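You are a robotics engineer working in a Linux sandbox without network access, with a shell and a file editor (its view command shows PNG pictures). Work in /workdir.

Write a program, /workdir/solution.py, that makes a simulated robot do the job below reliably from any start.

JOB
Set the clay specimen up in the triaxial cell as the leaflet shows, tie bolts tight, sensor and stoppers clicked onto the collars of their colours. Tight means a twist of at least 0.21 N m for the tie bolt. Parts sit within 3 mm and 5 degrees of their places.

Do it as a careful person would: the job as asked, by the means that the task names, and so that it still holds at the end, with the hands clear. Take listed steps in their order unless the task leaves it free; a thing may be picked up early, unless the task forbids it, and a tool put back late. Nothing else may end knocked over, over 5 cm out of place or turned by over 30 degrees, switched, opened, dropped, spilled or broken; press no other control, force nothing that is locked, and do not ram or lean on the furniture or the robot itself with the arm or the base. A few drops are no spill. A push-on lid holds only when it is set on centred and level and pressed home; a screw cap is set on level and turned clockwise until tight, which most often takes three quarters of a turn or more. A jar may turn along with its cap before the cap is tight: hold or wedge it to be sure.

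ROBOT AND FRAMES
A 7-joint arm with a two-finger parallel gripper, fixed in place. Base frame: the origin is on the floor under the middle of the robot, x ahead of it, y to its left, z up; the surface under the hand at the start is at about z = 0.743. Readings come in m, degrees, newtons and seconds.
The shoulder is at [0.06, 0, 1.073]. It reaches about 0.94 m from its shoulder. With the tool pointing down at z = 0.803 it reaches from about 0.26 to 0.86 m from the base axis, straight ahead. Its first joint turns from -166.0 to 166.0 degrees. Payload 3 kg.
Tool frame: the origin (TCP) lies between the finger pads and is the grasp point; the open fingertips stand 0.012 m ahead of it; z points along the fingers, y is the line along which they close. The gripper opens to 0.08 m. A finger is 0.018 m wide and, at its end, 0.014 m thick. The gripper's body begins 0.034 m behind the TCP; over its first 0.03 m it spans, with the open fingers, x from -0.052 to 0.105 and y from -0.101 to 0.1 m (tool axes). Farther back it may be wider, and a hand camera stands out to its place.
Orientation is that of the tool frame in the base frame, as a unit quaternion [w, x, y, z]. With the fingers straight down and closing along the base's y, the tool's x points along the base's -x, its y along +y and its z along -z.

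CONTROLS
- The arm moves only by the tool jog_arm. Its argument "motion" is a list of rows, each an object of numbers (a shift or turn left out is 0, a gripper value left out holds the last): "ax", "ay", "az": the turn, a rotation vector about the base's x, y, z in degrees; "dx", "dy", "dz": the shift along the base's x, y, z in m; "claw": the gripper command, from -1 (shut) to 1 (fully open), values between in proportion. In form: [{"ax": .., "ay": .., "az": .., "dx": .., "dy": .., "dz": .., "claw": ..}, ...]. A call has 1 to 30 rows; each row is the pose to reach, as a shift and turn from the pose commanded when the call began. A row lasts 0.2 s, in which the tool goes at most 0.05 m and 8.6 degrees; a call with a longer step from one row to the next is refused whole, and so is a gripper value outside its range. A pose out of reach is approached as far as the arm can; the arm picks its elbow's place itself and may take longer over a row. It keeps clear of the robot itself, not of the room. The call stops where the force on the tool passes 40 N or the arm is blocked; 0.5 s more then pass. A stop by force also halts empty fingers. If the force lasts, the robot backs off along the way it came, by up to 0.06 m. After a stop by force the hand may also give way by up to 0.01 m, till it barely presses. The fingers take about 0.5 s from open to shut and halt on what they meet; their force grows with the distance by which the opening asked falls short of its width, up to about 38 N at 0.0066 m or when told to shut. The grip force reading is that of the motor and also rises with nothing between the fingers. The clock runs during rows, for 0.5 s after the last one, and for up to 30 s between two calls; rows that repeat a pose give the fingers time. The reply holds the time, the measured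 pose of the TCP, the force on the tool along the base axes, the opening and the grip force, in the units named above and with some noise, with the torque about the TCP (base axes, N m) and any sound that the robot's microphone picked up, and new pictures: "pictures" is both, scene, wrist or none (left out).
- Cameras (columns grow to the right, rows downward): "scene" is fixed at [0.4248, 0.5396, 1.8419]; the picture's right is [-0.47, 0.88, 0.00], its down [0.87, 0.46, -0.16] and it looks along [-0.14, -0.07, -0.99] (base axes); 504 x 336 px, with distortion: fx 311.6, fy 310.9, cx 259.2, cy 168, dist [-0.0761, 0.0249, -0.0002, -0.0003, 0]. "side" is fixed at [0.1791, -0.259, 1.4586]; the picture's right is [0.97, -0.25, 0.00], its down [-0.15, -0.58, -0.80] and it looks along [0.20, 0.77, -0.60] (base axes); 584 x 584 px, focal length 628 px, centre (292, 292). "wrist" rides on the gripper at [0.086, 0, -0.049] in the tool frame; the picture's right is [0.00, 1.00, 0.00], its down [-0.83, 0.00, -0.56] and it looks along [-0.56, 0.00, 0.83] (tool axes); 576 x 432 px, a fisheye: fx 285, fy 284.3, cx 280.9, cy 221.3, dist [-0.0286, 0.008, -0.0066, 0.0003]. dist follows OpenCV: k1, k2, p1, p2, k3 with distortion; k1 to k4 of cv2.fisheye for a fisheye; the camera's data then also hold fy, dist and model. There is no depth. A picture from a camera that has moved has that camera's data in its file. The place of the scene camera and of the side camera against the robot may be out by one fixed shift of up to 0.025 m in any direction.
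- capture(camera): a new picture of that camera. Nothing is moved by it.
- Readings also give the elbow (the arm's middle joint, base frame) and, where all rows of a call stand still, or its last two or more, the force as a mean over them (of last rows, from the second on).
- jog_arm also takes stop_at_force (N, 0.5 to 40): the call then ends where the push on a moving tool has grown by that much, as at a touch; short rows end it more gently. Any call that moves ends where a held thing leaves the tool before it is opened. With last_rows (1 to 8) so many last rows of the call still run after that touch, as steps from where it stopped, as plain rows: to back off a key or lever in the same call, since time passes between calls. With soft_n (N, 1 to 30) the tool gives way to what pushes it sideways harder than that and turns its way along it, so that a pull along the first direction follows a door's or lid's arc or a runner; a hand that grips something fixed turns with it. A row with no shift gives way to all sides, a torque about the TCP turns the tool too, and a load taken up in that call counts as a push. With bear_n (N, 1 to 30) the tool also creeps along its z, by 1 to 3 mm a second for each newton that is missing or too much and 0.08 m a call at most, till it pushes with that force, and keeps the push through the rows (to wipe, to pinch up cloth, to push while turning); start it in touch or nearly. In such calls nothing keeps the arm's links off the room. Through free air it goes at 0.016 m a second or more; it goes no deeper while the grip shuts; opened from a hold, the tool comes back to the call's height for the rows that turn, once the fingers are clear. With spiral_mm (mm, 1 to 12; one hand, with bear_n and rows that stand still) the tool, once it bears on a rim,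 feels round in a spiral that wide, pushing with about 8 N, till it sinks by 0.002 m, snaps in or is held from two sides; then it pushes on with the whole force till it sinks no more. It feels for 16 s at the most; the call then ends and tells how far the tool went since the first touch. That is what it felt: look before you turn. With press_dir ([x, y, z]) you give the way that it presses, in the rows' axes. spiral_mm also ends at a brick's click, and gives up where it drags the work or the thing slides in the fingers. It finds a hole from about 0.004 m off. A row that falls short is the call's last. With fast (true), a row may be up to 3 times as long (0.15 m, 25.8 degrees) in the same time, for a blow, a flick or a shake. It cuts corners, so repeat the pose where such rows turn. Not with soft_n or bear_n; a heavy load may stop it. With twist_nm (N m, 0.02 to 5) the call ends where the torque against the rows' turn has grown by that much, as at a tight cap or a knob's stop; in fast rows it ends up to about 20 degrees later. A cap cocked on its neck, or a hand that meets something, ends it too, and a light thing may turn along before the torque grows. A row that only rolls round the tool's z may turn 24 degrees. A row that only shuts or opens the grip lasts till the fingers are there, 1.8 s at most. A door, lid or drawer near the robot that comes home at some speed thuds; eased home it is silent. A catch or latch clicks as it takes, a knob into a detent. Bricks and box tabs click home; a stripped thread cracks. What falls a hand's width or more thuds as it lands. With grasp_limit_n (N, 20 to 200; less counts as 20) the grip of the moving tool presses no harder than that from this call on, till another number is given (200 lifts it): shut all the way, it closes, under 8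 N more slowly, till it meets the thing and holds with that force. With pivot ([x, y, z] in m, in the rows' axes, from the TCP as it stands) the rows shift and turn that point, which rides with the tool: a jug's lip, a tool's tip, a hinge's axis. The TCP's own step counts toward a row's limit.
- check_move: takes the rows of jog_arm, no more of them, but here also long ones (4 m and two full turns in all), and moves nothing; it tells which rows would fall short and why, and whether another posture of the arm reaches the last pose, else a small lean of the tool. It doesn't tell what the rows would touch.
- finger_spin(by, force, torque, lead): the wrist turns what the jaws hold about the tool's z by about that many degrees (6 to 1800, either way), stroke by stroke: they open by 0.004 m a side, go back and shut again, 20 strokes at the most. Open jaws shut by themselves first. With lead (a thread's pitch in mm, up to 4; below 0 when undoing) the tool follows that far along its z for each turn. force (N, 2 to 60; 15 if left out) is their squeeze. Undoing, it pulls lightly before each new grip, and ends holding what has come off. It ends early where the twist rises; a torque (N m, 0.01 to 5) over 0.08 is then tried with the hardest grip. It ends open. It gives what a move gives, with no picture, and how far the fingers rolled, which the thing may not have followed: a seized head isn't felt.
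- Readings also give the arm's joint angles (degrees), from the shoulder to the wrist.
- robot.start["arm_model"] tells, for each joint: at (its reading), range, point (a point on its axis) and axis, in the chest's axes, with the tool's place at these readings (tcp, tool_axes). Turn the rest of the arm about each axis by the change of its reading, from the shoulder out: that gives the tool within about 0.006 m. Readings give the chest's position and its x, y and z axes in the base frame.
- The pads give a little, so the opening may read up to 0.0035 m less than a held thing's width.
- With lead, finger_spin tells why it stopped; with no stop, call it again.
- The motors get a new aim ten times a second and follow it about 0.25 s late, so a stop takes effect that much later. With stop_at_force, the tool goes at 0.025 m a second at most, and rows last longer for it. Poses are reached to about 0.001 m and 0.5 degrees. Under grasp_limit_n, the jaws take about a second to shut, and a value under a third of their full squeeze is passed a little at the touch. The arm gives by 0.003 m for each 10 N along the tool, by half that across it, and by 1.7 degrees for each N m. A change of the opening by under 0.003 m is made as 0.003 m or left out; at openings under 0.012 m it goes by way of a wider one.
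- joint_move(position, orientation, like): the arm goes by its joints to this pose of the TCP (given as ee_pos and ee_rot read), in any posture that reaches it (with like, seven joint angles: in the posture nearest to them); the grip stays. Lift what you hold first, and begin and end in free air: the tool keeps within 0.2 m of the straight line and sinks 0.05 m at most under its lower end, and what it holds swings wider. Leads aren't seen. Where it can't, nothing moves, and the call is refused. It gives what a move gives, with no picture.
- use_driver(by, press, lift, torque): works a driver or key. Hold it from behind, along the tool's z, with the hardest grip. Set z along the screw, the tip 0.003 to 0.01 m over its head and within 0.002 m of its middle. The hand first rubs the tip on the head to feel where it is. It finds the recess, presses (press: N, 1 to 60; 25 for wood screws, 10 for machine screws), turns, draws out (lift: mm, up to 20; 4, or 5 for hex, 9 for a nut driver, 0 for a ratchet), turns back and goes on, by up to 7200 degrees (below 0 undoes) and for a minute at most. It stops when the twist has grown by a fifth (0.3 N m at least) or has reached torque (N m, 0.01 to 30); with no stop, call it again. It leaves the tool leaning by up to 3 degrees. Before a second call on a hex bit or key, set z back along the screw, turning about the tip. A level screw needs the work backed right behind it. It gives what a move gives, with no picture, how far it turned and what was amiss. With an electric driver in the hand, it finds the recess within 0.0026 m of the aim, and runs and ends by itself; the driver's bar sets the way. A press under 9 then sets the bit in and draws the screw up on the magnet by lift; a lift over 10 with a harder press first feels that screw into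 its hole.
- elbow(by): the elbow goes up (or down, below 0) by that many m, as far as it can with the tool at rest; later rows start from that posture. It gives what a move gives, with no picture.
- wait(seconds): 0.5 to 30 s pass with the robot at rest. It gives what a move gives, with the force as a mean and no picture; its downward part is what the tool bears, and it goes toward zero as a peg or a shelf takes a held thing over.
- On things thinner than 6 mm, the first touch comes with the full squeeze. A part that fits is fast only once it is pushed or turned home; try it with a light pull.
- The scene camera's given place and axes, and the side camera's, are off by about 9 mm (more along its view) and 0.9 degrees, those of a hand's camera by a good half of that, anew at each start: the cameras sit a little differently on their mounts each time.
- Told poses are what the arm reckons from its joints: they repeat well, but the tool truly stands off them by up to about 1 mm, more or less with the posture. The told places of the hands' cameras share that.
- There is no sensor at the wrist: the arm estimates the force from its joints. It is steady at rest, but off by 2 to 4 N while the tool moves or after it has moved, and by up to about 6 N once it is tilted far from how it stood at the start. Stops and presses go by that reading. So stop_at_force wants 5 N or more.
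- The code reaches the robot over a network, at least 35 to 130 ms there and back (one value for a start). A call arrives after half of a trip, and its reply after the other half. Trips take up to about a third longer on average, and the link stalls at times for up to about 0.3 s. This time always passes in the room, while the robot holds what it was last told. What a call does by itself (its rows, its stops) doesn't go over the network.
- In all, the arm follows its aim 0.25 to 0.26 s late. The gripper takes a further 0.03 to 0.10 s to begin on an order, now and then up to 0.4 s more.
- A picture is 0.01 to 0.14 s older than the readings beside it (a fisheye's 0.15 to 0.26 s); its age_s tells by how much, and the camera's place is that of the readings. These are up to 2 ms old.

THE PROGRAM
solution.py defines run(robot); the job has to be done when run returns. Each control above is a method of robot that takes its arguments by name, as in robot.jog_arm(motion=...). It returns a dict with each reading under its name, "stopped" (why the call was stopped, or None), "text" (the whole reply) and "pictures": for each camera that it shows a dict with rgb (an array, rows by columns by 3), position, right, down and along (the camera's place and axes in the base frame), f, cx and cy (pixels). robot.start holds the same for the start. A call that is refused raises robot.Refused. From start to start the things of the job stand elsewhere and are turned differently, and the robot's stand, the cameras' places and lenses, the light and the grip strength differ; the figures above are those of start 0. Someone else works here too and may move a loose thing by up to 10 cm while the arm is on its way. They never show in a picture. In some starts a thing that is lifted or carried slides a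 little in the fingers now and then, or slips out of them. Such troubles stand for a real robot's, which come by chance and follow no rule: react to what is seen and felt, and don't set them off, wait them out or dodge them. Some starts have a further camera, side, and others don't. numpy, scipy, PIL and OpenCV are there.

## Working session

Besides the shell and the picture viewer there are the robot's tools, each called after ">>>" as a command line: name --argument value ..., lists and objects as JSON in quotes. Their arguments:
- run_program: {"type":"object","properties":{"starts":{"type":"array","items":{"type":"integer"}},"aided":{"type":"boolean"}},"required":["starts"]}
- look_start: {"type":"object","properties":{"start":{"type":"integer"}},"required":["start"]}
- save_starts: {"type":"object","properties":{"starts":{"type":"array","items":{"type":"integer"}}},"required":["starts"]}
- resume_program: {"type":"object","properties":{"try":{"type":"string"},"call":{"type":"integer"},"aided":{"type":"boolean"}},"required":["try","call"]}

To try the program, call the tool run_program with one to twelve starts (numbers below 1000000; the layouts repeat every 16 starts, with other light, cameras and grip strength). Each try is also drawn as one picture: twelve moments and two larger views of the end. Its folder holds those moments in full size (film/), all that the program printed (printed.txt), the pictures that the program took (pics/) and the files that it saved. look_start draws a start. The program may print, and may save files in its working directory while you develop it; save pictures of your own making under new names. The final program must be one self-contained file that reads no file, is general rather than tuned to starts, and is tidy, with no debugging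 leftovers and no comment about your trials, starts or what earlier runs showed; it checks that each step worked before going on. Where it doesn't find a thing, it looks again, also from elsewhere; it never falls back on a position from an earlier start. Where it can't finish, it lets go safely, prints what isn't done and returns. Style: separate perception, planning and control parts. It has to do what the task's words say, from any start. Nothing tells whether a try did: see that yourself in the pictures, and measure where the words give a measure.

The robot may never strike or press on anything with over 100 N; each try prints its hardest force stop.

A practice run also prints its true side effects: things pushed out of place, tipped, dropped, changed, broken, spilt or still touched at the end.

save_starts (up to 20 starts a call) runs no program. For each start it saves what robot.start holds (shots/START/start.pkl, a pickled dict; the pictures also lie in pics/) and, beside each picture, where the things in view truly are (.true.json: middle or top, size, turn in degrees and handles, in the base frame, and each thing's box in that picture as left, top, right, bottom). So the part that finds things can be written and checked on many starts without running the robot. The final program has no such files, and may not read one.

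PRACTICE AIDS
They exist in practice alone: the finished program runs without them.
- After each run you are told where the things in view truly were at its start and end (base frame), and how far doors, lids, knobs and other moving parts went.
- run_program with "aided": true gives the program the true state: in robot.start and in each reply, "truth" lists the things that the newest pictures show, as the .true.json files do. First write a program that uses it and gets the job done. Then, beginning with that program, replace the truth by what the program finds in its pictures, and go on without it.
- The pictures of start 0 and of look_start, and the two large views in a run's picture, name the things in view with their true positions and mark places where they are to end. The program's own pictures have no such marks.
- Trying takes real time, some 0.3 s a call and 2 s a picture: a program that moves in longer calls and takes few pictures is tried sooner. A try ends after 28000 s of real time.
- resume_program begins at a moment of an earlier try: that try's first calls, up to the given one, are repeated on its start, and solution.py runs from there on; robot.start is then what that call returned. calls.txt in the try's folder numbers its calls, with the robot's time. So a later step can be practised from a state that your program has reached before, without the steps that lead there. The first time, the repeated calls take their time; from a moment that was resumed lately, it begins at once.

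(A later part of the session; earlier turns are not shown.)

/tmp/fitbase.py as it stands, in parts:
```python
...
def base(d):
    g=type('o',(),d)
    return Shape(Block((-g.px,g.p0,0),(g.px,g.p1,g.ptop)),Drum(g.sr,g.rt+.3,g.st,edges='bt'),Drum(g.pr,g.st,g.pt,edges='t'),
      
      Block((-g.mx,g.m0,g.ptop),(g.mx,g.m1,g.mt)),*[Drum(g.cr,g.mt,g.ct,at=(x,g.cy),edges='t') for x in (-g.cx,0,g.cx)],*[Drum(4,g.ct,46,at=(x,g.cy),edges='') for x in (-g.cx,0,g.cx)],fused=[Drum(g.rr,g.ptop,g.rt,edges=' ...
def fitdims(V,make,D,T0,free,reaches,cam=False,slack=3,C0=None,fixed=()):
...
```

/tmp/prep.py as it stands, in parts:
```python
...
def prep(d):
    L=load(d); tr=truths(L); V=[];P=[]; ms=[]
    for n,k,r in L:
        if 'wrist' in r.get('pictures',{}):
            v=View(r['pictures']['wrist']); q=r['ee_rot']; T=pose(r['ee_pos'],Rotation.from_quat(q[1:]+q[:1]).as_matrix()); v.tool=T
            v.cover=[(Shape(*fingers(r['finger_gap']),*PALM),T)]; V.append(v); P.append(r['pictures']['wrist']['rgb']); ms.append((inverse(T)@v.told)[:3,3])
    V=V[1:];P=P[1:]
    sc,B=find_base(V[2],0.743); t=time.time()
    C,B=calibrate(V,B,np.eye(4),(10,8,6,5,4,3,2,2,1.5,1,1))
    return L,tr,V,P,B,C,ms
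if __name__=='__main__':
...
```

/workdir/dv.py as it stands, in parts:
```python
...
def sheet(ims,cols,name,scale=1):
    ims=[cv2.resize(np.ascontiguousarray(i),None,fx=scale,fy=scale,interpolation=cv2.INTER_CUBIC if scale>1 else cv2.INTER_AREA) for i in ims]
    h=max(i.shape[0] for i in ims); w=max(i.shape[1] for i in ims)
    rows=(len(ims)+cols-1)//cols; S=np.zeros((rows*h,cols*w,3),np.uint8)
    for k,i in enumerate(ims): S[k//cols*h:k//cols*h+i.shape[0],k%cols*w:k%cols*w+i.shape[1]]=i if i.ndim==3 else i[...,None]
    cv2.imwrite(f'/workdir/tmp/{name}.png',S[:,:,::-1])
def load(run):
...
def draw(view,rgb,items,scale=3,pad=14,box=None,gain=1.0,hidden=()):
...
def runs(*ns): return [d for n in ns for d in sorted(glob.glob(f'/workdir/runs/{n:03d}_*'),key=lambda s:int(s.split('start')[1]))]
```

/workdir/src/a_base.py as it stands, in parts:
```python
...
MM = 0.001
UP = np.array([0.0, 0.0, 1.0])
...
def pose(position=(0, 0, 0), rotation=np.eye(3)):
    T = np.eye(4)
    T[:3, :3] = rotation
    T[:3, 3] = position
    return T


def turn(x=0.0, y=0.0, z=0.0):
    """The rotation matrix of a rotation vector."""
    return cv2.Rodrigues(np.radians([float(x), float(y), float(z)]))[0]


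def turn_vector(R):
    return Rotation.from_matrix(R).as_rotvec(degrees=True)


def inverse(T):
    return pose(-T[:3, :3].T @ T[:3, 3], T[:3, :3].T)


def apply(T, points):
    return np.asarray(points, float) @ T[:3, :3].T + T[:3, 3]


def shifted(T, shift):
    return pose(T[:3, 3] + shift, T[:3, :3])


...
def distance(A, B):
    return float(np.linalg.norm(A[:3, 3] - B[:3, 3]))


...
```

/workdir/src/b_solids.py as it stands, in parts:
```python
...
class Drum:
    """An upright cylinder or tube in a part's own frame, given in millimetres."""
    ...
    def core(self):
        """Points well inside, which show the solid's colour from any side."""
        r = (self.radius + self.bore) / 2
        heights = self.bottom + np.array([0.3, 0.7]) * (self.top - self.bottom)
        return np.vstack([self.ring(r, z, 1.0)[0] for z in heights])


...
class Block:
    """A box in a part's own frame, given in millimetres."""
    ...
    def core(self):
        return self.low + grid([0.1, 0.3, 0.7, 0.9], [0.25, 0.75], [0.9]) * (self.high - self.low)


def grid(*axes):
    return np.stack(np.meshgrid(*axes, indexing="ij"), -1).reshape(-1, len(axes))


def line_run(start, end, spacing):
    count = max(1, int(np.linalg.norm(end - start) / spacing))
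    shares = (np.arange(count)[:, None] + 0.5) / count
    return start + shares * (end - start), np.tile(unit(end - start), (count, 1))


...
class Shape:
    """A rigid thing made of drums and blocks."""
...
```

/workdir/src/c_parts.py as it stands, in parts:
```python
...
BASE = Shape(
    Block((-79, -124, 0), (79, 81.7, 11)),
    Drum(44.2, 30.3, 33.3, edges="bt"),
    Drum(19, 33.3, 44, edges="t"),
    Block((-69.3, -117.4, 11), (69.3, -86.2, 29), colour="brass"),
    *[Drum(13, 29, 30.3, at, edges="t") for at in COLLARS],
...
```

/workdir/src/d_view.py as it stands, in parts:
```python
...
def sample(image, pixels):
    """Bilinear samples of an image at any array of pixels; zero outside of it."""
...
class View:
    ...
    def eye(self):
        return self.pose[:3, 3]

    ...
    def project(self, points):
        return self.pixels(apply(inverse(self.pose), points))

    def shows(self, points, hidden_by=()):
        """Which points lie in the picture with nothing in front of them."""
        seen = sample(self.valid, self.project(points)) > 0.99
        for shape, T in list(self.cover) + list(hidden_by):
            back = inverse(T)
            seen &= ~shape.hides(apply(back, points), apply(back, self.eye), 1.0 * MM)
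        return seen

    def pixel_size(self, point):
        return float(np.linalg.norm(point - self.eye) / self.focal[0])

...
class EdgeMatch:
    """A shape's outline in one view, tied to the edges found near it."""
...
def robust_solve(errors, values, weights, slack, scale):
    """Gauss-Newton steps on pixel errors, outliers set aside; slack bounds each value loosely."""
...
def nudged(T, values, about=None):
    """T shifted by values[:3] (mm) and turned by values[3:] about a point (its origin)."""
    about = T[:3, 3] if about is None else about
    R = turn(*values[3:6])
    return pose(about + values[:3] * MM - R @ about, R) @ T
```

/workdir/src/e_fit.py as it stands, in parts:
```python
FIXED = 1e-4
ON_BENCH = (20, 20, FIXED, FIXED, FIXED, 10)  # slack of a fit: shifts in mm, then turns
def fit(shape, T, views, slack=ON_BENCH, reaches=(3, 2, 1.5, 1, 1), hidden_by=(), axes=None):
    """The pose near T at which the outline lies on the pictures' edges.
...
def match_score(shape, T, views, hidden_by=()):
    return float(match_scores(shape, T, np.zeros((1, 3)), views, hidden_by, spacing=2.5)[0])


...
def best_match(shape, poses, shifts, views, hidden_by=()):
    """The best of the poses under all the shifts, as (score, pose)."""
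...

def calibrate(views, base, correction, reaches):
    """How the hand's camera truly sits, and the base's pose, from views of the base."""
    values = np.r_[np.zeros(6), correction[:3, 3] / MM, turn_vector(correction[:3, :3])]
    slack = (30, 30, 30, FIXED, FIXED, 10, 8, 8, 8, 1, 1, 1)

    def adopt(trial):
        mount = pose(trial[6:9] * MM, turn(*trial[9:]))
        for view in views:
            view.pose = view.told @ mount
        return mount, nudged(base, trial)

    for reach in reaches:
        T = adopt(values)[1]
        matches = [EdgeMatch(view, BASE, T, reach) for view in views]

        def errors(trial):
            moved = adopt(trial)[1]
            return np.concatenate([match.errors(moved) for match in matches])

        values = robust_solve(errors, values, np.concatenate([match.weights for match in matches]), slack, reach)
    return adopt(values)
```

View /workdir/tmp/a.png

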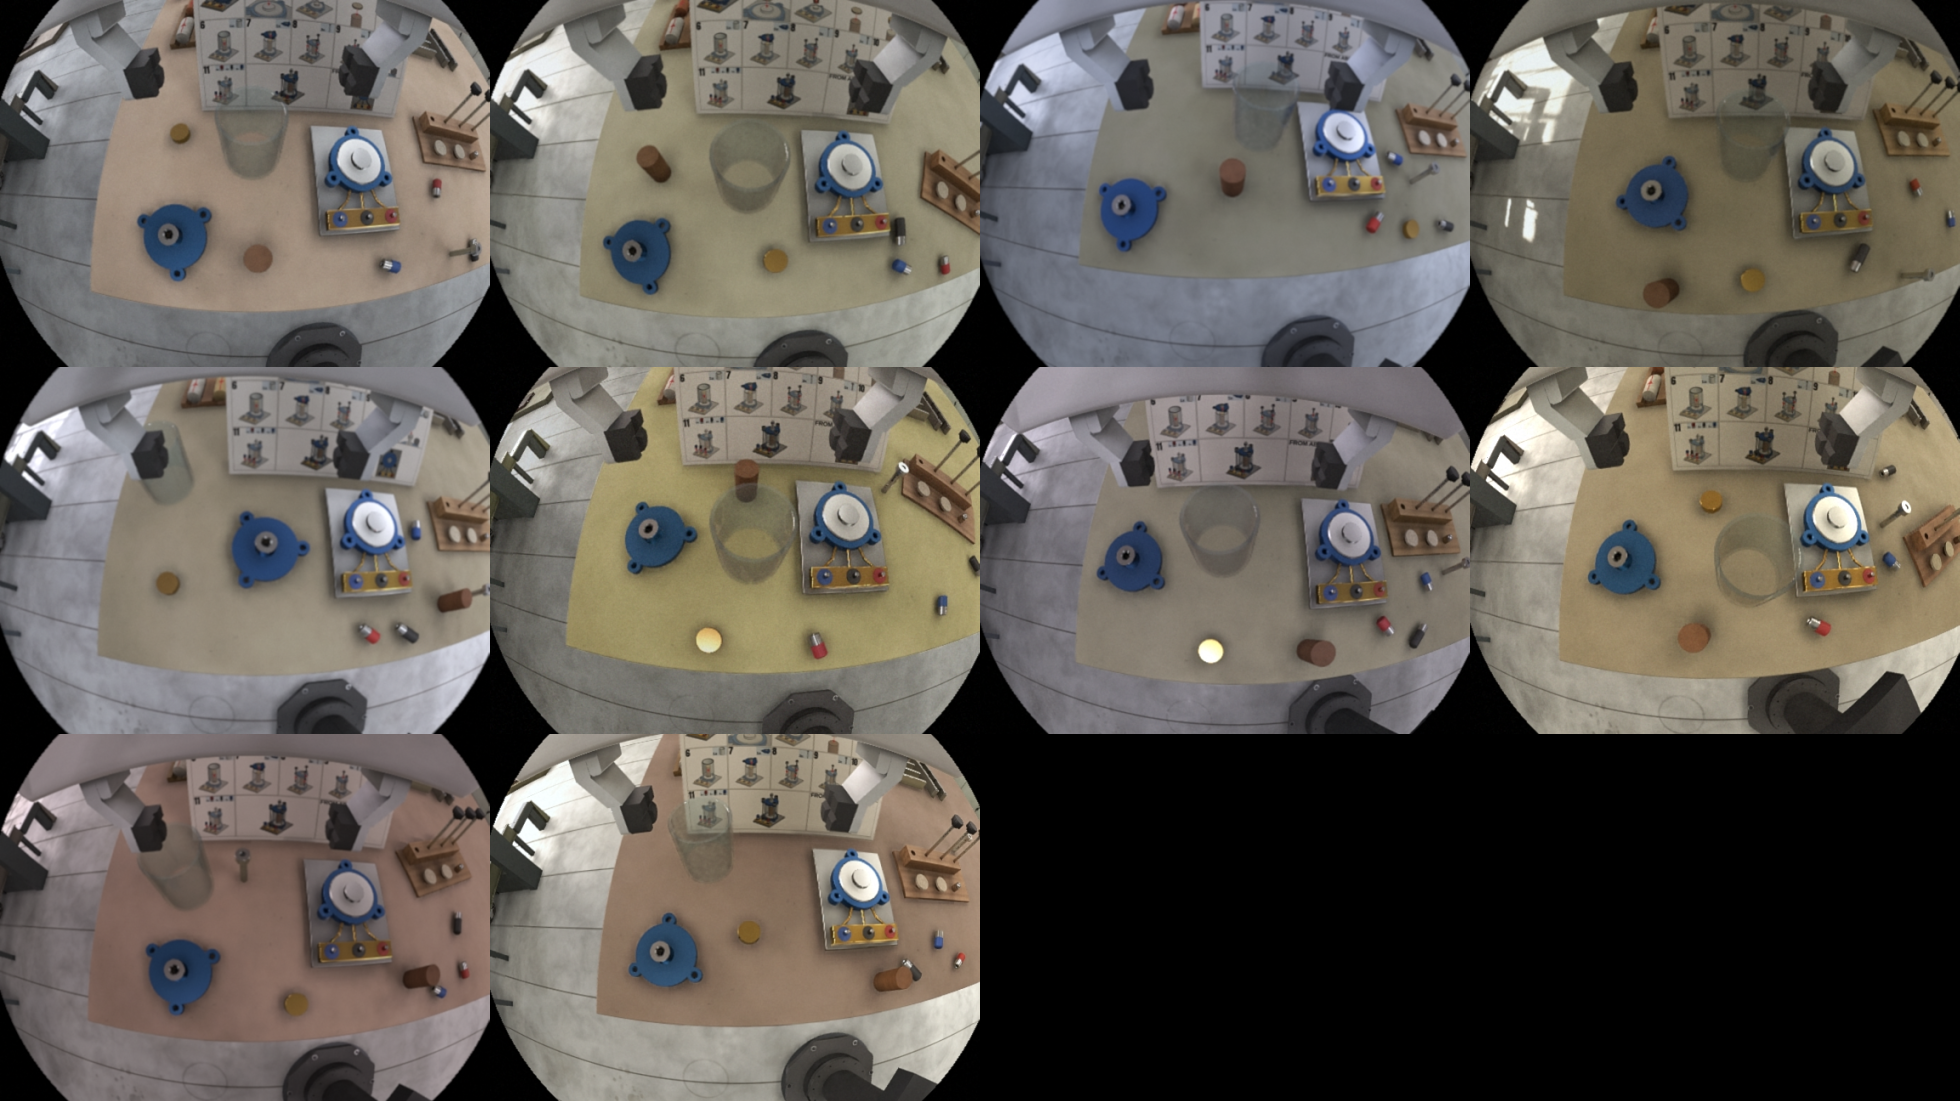

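```bash
cd /workdir; python3 - <<'E'
s=open('src/b_solids.py').read()
s=s.replace('''def grid(*axes):''','''class Lines:
    """Straight edges without a body: each path is a list of corners in millimetres."""

    colour = None

    def __init__(self, *paths):
        self.paths = [np.array(path, float) * MM for path in paths]

    def outline(self, eye, spacing):
        return [line_run(a, b, spacing) for path in self.paths for a, b in zip(path, path[1:])]

    def hides(self, points, eye, grow):
        return np.zeros(len(points), bool)


def grid(*axes):''')
open('src/b_solids.py','w').write(s)
E
cat > /tmp/t.py <<'E'
import sys; sys.path.insert(0,'/tmp')
import fitbase
from prep import *
fitbase.__dict__.update({k:v for k,v in globals().items() if k in ('EdgeMatch',)})
def pads(d):
    g=type('o',(),d)
    return Shape(Lines(*[p for s in (1,-1) for p in ([(g.x,s*41,g.zt),(g.x,s*(40+g.y0),g.zt),(g.x,s*(40+g.y1),g.zb)],[(g.x,s*(40+g.y2),g.zb),(-g.x2,s*(40+g.y2),g.zb),(-g.x2,s*41,g.zb)],[(g.x,s*41,g.zb),(g.x,s*(39+g.y2),g.zb)])]))
ims=[];R=[]; o=1e-4
for d in [None]+runs(7):
    if d is None:
        _,C,_=pickle.load(open('/tmp/cal.pkl','rb')); V=fitbase.V; P=[p['rgb'] for p in fitbase.pics]; m=fitbase.mount
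    else:
        L,tr,V,P,B,C,ms=prep(d); zt=np.mean([t['foot_top_z'][0] for n in ('cell base',) for t in tr[n]])
        m=pose(np.mean(ms,0),Rotation.from_matrix([(inverse(v.tool)@v.told)[:3,:3] for v in V]).mean().as_matrix())
        C=C@pose((m[:3,:3].T@[0,0,1])*(B[2,3]-zt))
    for v in V: v.pose=m@C; v.cover=[]
    D=dict(x=8.75,x2=8.75,zt=12,zb=-6,y0=9.5,y1=11,y2=10.5)
    if len(sys.argv)>1: D=eval(sys.argv[2]); T,_,dd=fitbase.fitdims(V,pads,D,np.eye(4),[3,3,3,.5,o,.5],(6,4,3,2,2,1.5,1,1),slack=1e-4)
    else: T,_,dd=fitbase.fitdims(V,pads,D,np.eye(4),[3,3,3,.5,o,.5],(6,4,3,2,2,1.5,1,1),fixed=('x','zt'))
    R.append(list(T[:3,3]*1000)+list(dd.values()))
    if len(ims)<4: ims.append(draw(V[1],P[1],[(pads(dd),T)],scale=3,gain=1.5))
print(np.mean(R,0).round(2),np.std(R,0).round(2))
sheet(ims,2,'a')
E
python3 /tmp/t.py
```

```text
med 0.097 T [-0.0016 -0.0001 -0.0012] [-0.2   0.   -0.35] C [0. 0. 0. 0. 0. 0.]
{'x': 8.8, 'x2': 9.3, 'zt': 12.0, 'zb': -3.4, 'y0': 10.4, 'y1': 10.6, 'y2': 9.6}
med 0.095 T [-0.0013  0.0005 -0.0007] [-0.14  0.   -0.2 ] C [0. 0. 0. 0. 0. 0.]
{'x': 8.8, 'x2': 9.2, 'zt': 12.0, 'zb': -3.5, 'y0': 10.2, 'y1': 10.5, 'y2': 9.6}
med 0.102 T [-0.0016 -0.0003 -0.0008] [-0.08 -0.   -0.09] C [0. 0. 0. 0. 0. 0.]
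{'x': 8.8, 'x2': 9.2, 'zt': 12.0, 'zb': -3.2, 'y0': 10.2, 'y1': 10.5, 'y2': 9.5}
med 0.096 T [-0.0015  0.0002 -0.0003] [-0.09  0.   -0.09] C [0. 0. 0. 0. 0. 0.]
{'x': 8.8, 'x2': 9.1, 'zt': 12.0, 'zb': -3.2, 'y0': 10.1, 'y1': 10.4, 'y2': 9.3}
med 0.114 T [-0.0013  0.0005 -0.    ] [-0.09  0.   -0.2 ] C [0. 0. 0. 0. 0. 0.]
{'x': 8.8, 'x2': 9.1, 'zt': 12.0, 'zb': -3.2, 'y0': 10.1, 'y1': 10.4, 'y2': 9.3}
med 0.101 T [-0.0014  0.0004 -0.0002] [-0.09  0.   -0.37] C [0. 0. 0. 0. 0. 0.]
{'x': 8.8, 'x2': 9.0, 'zt': 12.0, 'zb': -3.2, 'y0': 10.1, 'y1': 10.3, 'y2': 9.3}
med 0.096 T [-0.0015  0.0001 -0.0006] [-0.26  0.   -0.42] C [0. 0. 0. 0. 0. 0.]
{'x': 8.8, 'x2': 9.2, 'zt': 12.0, 'zb': -3.5, 'y0': 10.1, 'y1': 10.3, 'y2': 9.5}
med 0.08 T [-0.0019  0.0006 -0.0012] [-0.03  0.   -0.03] C [0. 0. 0. 0. 0. 0.]
{'x': 8.8, 'x2': 9.1, 'zt': 12.0, 'zb': -3.2, 'y0': 10.3, 'y1': 10.6, 'y2': 9.4}
med 0.089 T [-0.0013  0.0004 -0.0007] [-0.15  0.   -0.2 ] C [0. 0. 0. 0. 0. 0.]
{'x': 8.8, 'x2': 9.3, 'zt': 12.0, 'zb': -3.5, 'y0': 10.2, 'y1': 10.5, 'y2': 9.6}
med 0.098 T [-0.0009  0.     -0.0002] [-0.23  0.   -0.28] C [0. 0. 0. 0. 0. 0.]
{'x': 8.8, 'x2': 9.3, 'zt': 12.0, 'zb': -3.1, 'y0': 10.3, 'y1': 10.6, 'y2': 9.5}
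med 0.139 T [-0.0019  0.0014 -0.0014] [ 0.12  0.   -0.17] C [0. 0. 0. 0. 0. 0.]
{'x': 8.8, 'x2': 9.2, 'zt': 12.0, 'zb': -3.5, 'y0': 10.2, 'y1': 10.5, 'y2': 9.4}
[-1.47  0.34 -0.66  8.75  9.19 12.   -3.32 10.19 10.45  9.47] [0.27 0.43 0.45 0.   0.11 0.   0.14 0.09 0.09 0.12]
```

View /workdir/tmp/a.png

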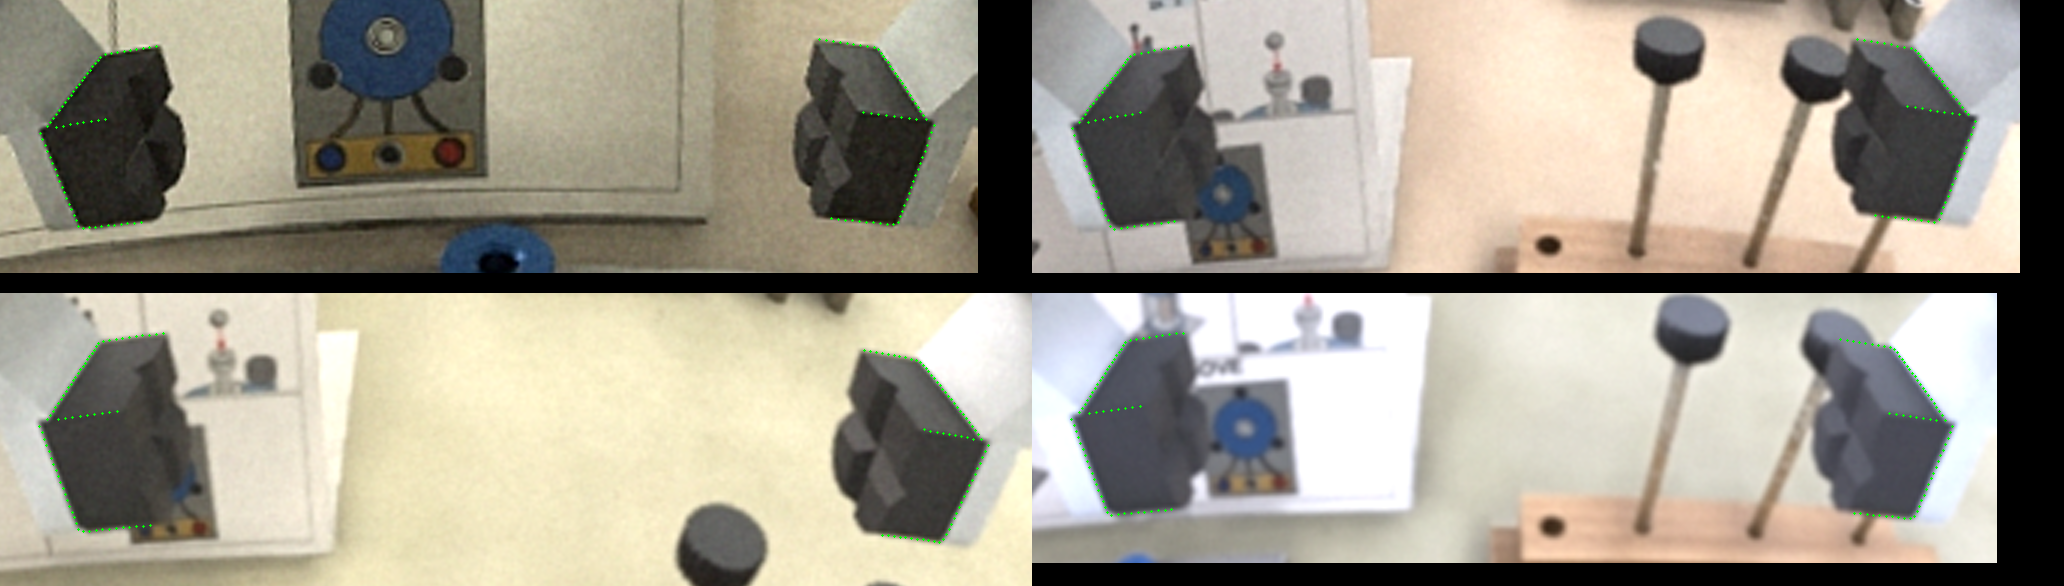

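```bash
cd /workdir; python3 - <<'E'
s=open('src/e_fit.py').read()
i=s.index('def calibrate')
s=s[:i]+'''def calibrate(views, base, correction, reaches, mount=None):
    """How the hand's camera truly sits, and the base's pose, from views of the base.

    With the camera's told mount, the pads of the open fingers count as well.
    """
    values = np.r_[np.zeros(6), correction[:3, 3] / MM, turn_vector(correction[:3, :3])]
    slack = (30, 30, 30, FIXED, FIXED, 10, 8, 8, 15, 1, 1, 1)
    tools = [] if mount is None else [view.told @ inverse(mount) for view in views]

    def adopt(trial):
        change = pose(trial[6:9] * MM, turn(*trial[9:]))
        for view in views:
            view.pose = view.told @ change
        return change, nudged(base, trial)

    for reach in reaches:
        T = adopt(values)[1]
        on_base = [EdgeMatch(view, BASE, T, reach) for view in views]
        on_pads = [EdgeMatch(view, OPEN_PADS, tool, reach) for view, tool in zip(views, tools)]

        def errors(trial):
            moved = adopt(trial)[1]
            return np.concatenate([match.errors(moved) for match in on_base]
                                  + [match.errors(tool) for match, tool in zip(on_pads, tools)])

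        weights = np.concatenate([match.weights for match in on_base] + [0.3 * match.weights for match in on_pads])
        values = robust_solve(errors, values, weights, slack, reach)
    return adopt(values)


def best_views(views, point, count):
    """The views that show the point from nearest by."""
    showing = [view for view in views if view.shows(point[None])[0]]
    return sorted(showing, key=lambda view: view.pixel_size(point))[:count]


def candidates(shape, rests, places, views, hidden_by=(), count=4, slack=ON_BENCH):
    """The likeliest poses of a shape that rests at one of the places, as (score, pose), best first.

    A rest is a pose over a place, with the shape's coloured body above that place.
    """
    coloured = [solid for solid in shape.solids if solid.colour]
    if coloured:
        cores = [apply(rest, coloured[0].core()) for rest in rests]
        probes = np.unique(np.round([core.mean(0) + 0.7 * (core[0] - core.mean(0)) for core in cores], 2), axis=0)
        shown = [sample(view.colours[coloured[0].colour], view.project(places[:, None] + probes[:8])).mean(1)
                 for view in views]
        places = places[np.sort(shown, axis=0)[-min(2, len(views))] > 0.4]
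    tiles = np.unique(np.floor(places[:, :2] / 0.06), axis=0, return_inverse=True)[1].ravel()
    rough = []
    for tile in np.unique(tiles):
        here = places[tiles == tile]
        centre = here.mean(0)
        near = best_views(views, centre + 0.03 * UP, 4)
        rough.append(best_match(shape, [shifted(rest, centre) for rest in rests], here - centre, near))
    results = []
    for _, T in sorted(rough, key=lambda result: -result[0]):
        if len(results) < count and all(distance(T, other) > 0.02 for _, other in results):
            near = best_views(views, T[:3, 3] + 0.03 * UP, 6) or views
            T = fit(shape, T, near, slack, hidden_by=hidden_by)
            results.append((match_score(shape, T, near, hidden_by), T))
    return sorted(results, key=lambda result: -result[0])


'''
open('src/e_fit.py','w').write(s)
s=open('src/c_parts.py').read()
s+='''OPEN_PADS = Shape(Lines(*[np.array(path) * (1, side, 1) + (0, 0.3, 0) for side in (1, -1) for path in (
    [(8.8, 41, 10.2), (8.8, 49.2, 10.2), (8.8, 49.5, -4.85)],
    [(8.8, 41, -4.85), (8.8, 48.5, -4.85), (-8.8, 48.5, -4.85), (-8.8, 41, -4.85)])]))


'''
s=s.replace("-60))]\n\n\nOPEN","-60))]\nOPEN")
open('src/c_parts.py','w').write(s)
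s=open('/tmp/prep.py').read()
s=s.replace("    return L,tr,V,P,B,C,ms","""    m=pose(np.mean(ms,0),Rotation.from_matrix([(inverse(v.tool)@v.told)[:3,:3] for v in V]).mean().as_matrix())
    C,B=calibrate(V,B,C,(10,8,6,4,3,2,1.5,1,1),m)
    return L,tr,V,P,B,C,ms""")
open('/tmp/prep.py','w').write(s)
E
cat > /tmp/t.py <<'E'
import sys; sys.path.insert(0,'/tmp')
import fitbase
from prep import *
o=1e-4; ims=[]
def leaf(d):
    g=type('o',(),d); return Shape(Lines([(-210,0,g.z0),(210,0,g.z0),(210,g.y1,g.z1),(-210,g.y1,g.z1),(-210,0,g.z0)]))
def rack(d):
    g=type('o',(),d)
    return Shape(Block((-135,-60,0),(135,60,g.t)),Block((g.x0,g.y0,g.t),(g.x1,g.y1,g.h)),*[Drum(19,22,g.dt,at=(x,g.dy)) for x in (g.d0,g.d1)],Drum(g.pr,g.t,g.pt,at=(g.bx,g.dy),edges='bs'),Drum(g.hr,g.h-1,g.h,at=(g.hx,g.hy),edges='t'),*[Drum(3.8,46,70,at=(g.b0+60*i,g.by),edges='s') for i in range(3)])
for d in runs(7):
    L,tr,V,P,B,C,ms=prep(d); b=tr['cell base'][0]
    print(d[-7:],'err',((apply(B,[0,-.021,.023])-b['centre'])*1000).round(1),'C',(C[:3,3]*1000).round(1),turn_vector(C[:3,:3]).round(2))
    if len(ims)>=6: continue
    l=tr['leaflet'][0]; T0=pose(l['centre'][:2]+[B[2,3]],turn(z=l['yaw']))@pose([0,-.0965,0])
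    T,_,dd=fitbase.fitdims(V,leaf,dict(z0=3,y1=90,z1=264),T0,[20,20,o,o,o,3],(10,8,6,4.9,4.9,4.9,4.9,4,4,3,2,2,1,1),slack=30); print((inverse(T0)@T)[:3,3])
    ims.append(draw(V[6],P[6],[(leaf(dd),T)],scale=1,box='all'))
    t=max(tr['porous disc'],key=lambda t:np.linalg.norm(np.array(t['centre'])-tr['steel ball'][0]['centre']))
    T0=pose(t['centre'][:2]+[B[2,3]],turn(z=t['yaw']-90))@pose([.092,.028,0])
    T,_,dd=fitbase.fitdims([V[i] for i in (0,1,2,7)],rack,dict(t=10,x0=-127,x1=70,y0=20,y1=50,h=45,dt=28.3,d0=-92,d1=-17,dy=-28,pr=9,pt=27,bx=53,hr=6.5,hx=-112,hy=35,b0=-67,by=35),T0,[20,20,o,o,o,3],(4,4,3,2,2,1,1))
    ims.append(draw(V[0],P[0],[(rack(dd),T)],scale=2))
sheet(ims[:4],4,'a',0.8)
E
python3 /tmp/t.py
```

```text
_start1 err [0.6 0.7 1.8] C [ 1.3 -3.6  1.4] [-0.53  0.45  0.36]
med 0.24 T [0.866  0.0868 0.7338] [  0.    0.  -97.3] C [0. 0. 0. 0. 0. 0.]
{'z0': 4.8, 'y1': 137.3, 'z1': 243.7}
[-9.83540359e-04 -3.74137159e-04 -2.05724326e-13]
med 0.198 T [ 0.7581 -0.3065  0.7338] [   0.      0.   -101.12] C [0. 0. 0. 0. 0. 0.]
{'t': 8.0, 'x0': -121.2, 'x1': 83.0, 'y0': 13.6, 'y1': 53.3, 'h': 44.6, 'dt': 26.8, 'd0': -86.2, 'd1': -11.0, 'dy': -28.5, 'pr': 8.4, 'pt': 27.0, 'bx': 59.3, 'hr': 5.7, 'hx': -106.3, 'hy': 34.0, 'b0': -61.0, 'by': 34.9}
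_start2 err [1.7 0.5 1.3] C [8.6 3.9 5.6] [-0.22  0.36  0.24]
med 0.227 T [0.6421 0.6258 0.7323] [ -0.    -0.   -57.88] C [0. 0. 0. 0. 0. 0.]
{'z0': 5.3, 'y1': 135.0, 'z1': 241.6}
[ 1.05697824e-03  1.60463373e-03 -2.23487895e-13]
med 0.171 T [0.7131 0.1918 0.7323] [  0.     0.   -82.28] C [0. 0. 0. 0. 0. 0.]
{'t': 8.7, 'x0': -120.5, 'x1': 84.0, 'y0': 14.1, 'y1': 54.1, 'h': 44.3, 'dt': 27.0, 'd0': -85.8, 'd1': -10.7, 'dy': -28.5, 'pr': 8.6, 'pt': 27.0, 'bx': 59.8, 'hr': 5.8, 'hx': -105.7, 'hy': 34.4, 'b0': -60.6, 'by': 34.9}
_start4 err [-0.3  0.   2.4] C [ 4.8  1.5 -2.6] [-0.37  0.36  0.12]
med 0.148 T [0.4488 0.7858 0.7414] [ -0.    -0.   -45.81] C [0. 0. 0. 0. 0. 0.]
{'z0': 4.0, 'y1': 136.4, 'z1': 243.5}
[ 2.29320394e-04  3.41340917e-05 -2.17492691e-13]
med 0.166 T [0.673  0.4565 0.7414] [  0.     0.   -43.96] C [0. 0. 0. 0. 0. 0.]
{'t': 7.9, 'x0': -121.1, 'x1': 83.1, 'y0': 13.4, 'y1': 53.3, 'h': 44.6, 'dt': 26.5, 'd0': -85.5, 'd1': -10.2, 'dy': -28.5, 'pr': 8.5, 'pt': 27.0, 'bx': 60.4, 'hr': 5.4, 'hx': -106.0, 'hy': 33.7, 'b0': -60.4, 'by': 35.1}
_start5 err [0.1 1.6 2.4] C [ 2.2  2.4 -3.4] [0.08 0.36 0.21]
_start6 err [ 2.7 -0.1  3.5] C [ 0.2  2.  -8.6] [-0.01  0.45 -0.38]
_start9 err [ 1.3  0.3 -0.4] C [-0.8 -4.3  8.5] [-0.41  0.38  0.05]
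start10 err [ 0.1 -0.6  1. ] C [  2.3   3.6 -24.6] [-0.25  0.06 -0.67]
start12 err [ 0.1  0.2 -0.7] C [2.2 0.2 9. ] [0.78 0.14 0.42]
start14 err [0.3 0.4 1.6] C [ -1.1   1.7 -12.8] [-0.05 -0.1   0.3 ]
start15 err [ 0.8  1.6 -0.7] C [ 1.9 -5.8 -4.9] [-0.14 -0.12  0.19]
```

View /workdir/tmp/a.png

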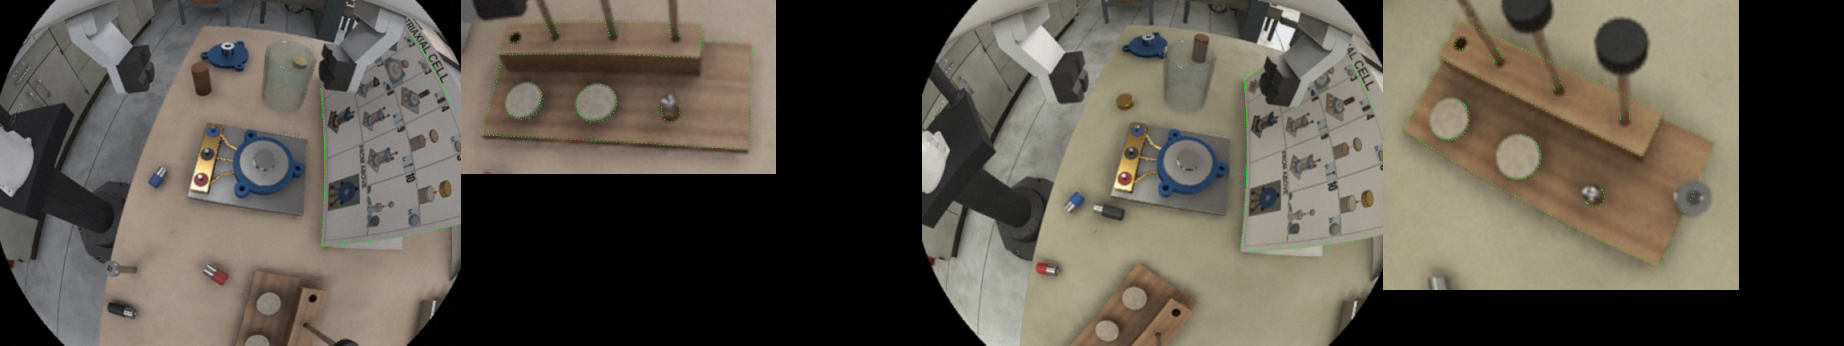

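```bash
cd /workdir && ls -la . src runs && wc -l src/*
```

```text
.:
total 92
drwxr-xr-x  8 agent agent  4096 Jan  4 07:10 .
drwxr-xr-x 22 root  root   4096 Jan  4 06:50 ..
-rw-r--r--  1 agent agent  1161 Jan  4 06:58 ctl.py
-rw-r--r--  1 agent agent  2307 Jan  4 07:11 dv.py
-rw-r--r--  1 agent agent  1110 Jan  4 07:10 exp1.py
-rw-r--r--  1 agent agent   965 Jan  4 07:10 exp2.py
-rw-r--r--  1 agent agent  1413 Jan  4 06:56 geo.py
drwxr-xr-x  2 agent agent  4096 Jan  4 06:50 pics
-rw-r--r--  1 agent agent   979 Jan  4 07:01 rec.py
drwxr-xr-x 16 agent agent  4096 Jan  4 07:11 runs
drwxr-xr-x 38 agent agent  4096 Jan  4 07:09 shots
-rw-r--r--  1 agent agent 29628 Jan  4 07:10 solution.py
drwxr-xr-x  2 agent agent  4096 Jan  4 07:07 src
drwxr-xr-x  3 agent agent  4096 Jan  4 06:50 start0
drwxr-xr-x  2 agent agent  4096 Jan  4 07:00 tmp

runs:
total 64
drwxr-xr-x 16 agent agent 4096 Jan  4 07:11 .
drwxr-xr-x  8 agent agent 4096 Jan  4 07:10 ..
drwxr-xr-x  4 agent agent 4096 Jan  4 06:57 002_start0
drwxr-xr-x  4 agent agent 4096 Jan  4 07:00 003_start0
drwxr-xr-x  4 agent agent 4096 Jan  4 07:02 004_start0
drwxr-xr-x  4 agent agent 4096 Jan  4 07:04 005_start0
drwxr-xr-x  4 agent agent 4096 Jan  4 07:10 007_start1
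drwxr-xr-x  4 agent agent 4096 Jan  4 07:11 007_start10
drwxr-xr-x  4 agent agent 4096 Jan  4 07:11 007_start12
drwxr-xr-x  4 agent agent 4096 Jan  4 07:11 007_start14
drwxr-xr-x  4 agent agent 4096 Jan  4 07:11 007_start15
drwxr-xr-x  4 agent agent 4096 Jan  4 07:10 007_start2
drwxr-xr-x  4 agent agent 4096 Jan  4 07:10 007_start4
drwxr-xr-x  4 agent agent 4096 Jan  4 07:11 007_start5
drwxr-xr-x  4 agent agent 4096 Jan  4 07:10 007_start6
drwxr-xr-x  4 agent agent 4096 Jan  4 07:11 007_start9

src:
total 44
drwxr-xr-x 2 agent agent 4096 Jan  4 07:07 .
drwxr-xr-x 8 agent agent 4096 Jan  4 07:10 ..
-rw-r--r-- 1 agent agent 2570 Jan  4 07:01 a_base.py
-rw-r--r-- 1 agent agent 7536 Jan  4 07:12 b_solids.py
-rw-r--r-- 1 agent agent 2773 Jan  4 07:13 c_parts.py
-rw-r--r-- 1 agent agent 7848 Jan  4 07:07 d_view.py
-rw-r--r-- 1 agent agent 7108 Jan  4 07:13 e_fit.py
-rw-r--r-- 1 agent agent 2581 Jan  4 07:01 kin.py
  111 src/a_base.py
  170 src/b_solids.py
   60 src/c_parts.py
  159 src/d_view.py
  148 src/e_fit.py
   55 src/kin.py
  703 total
```

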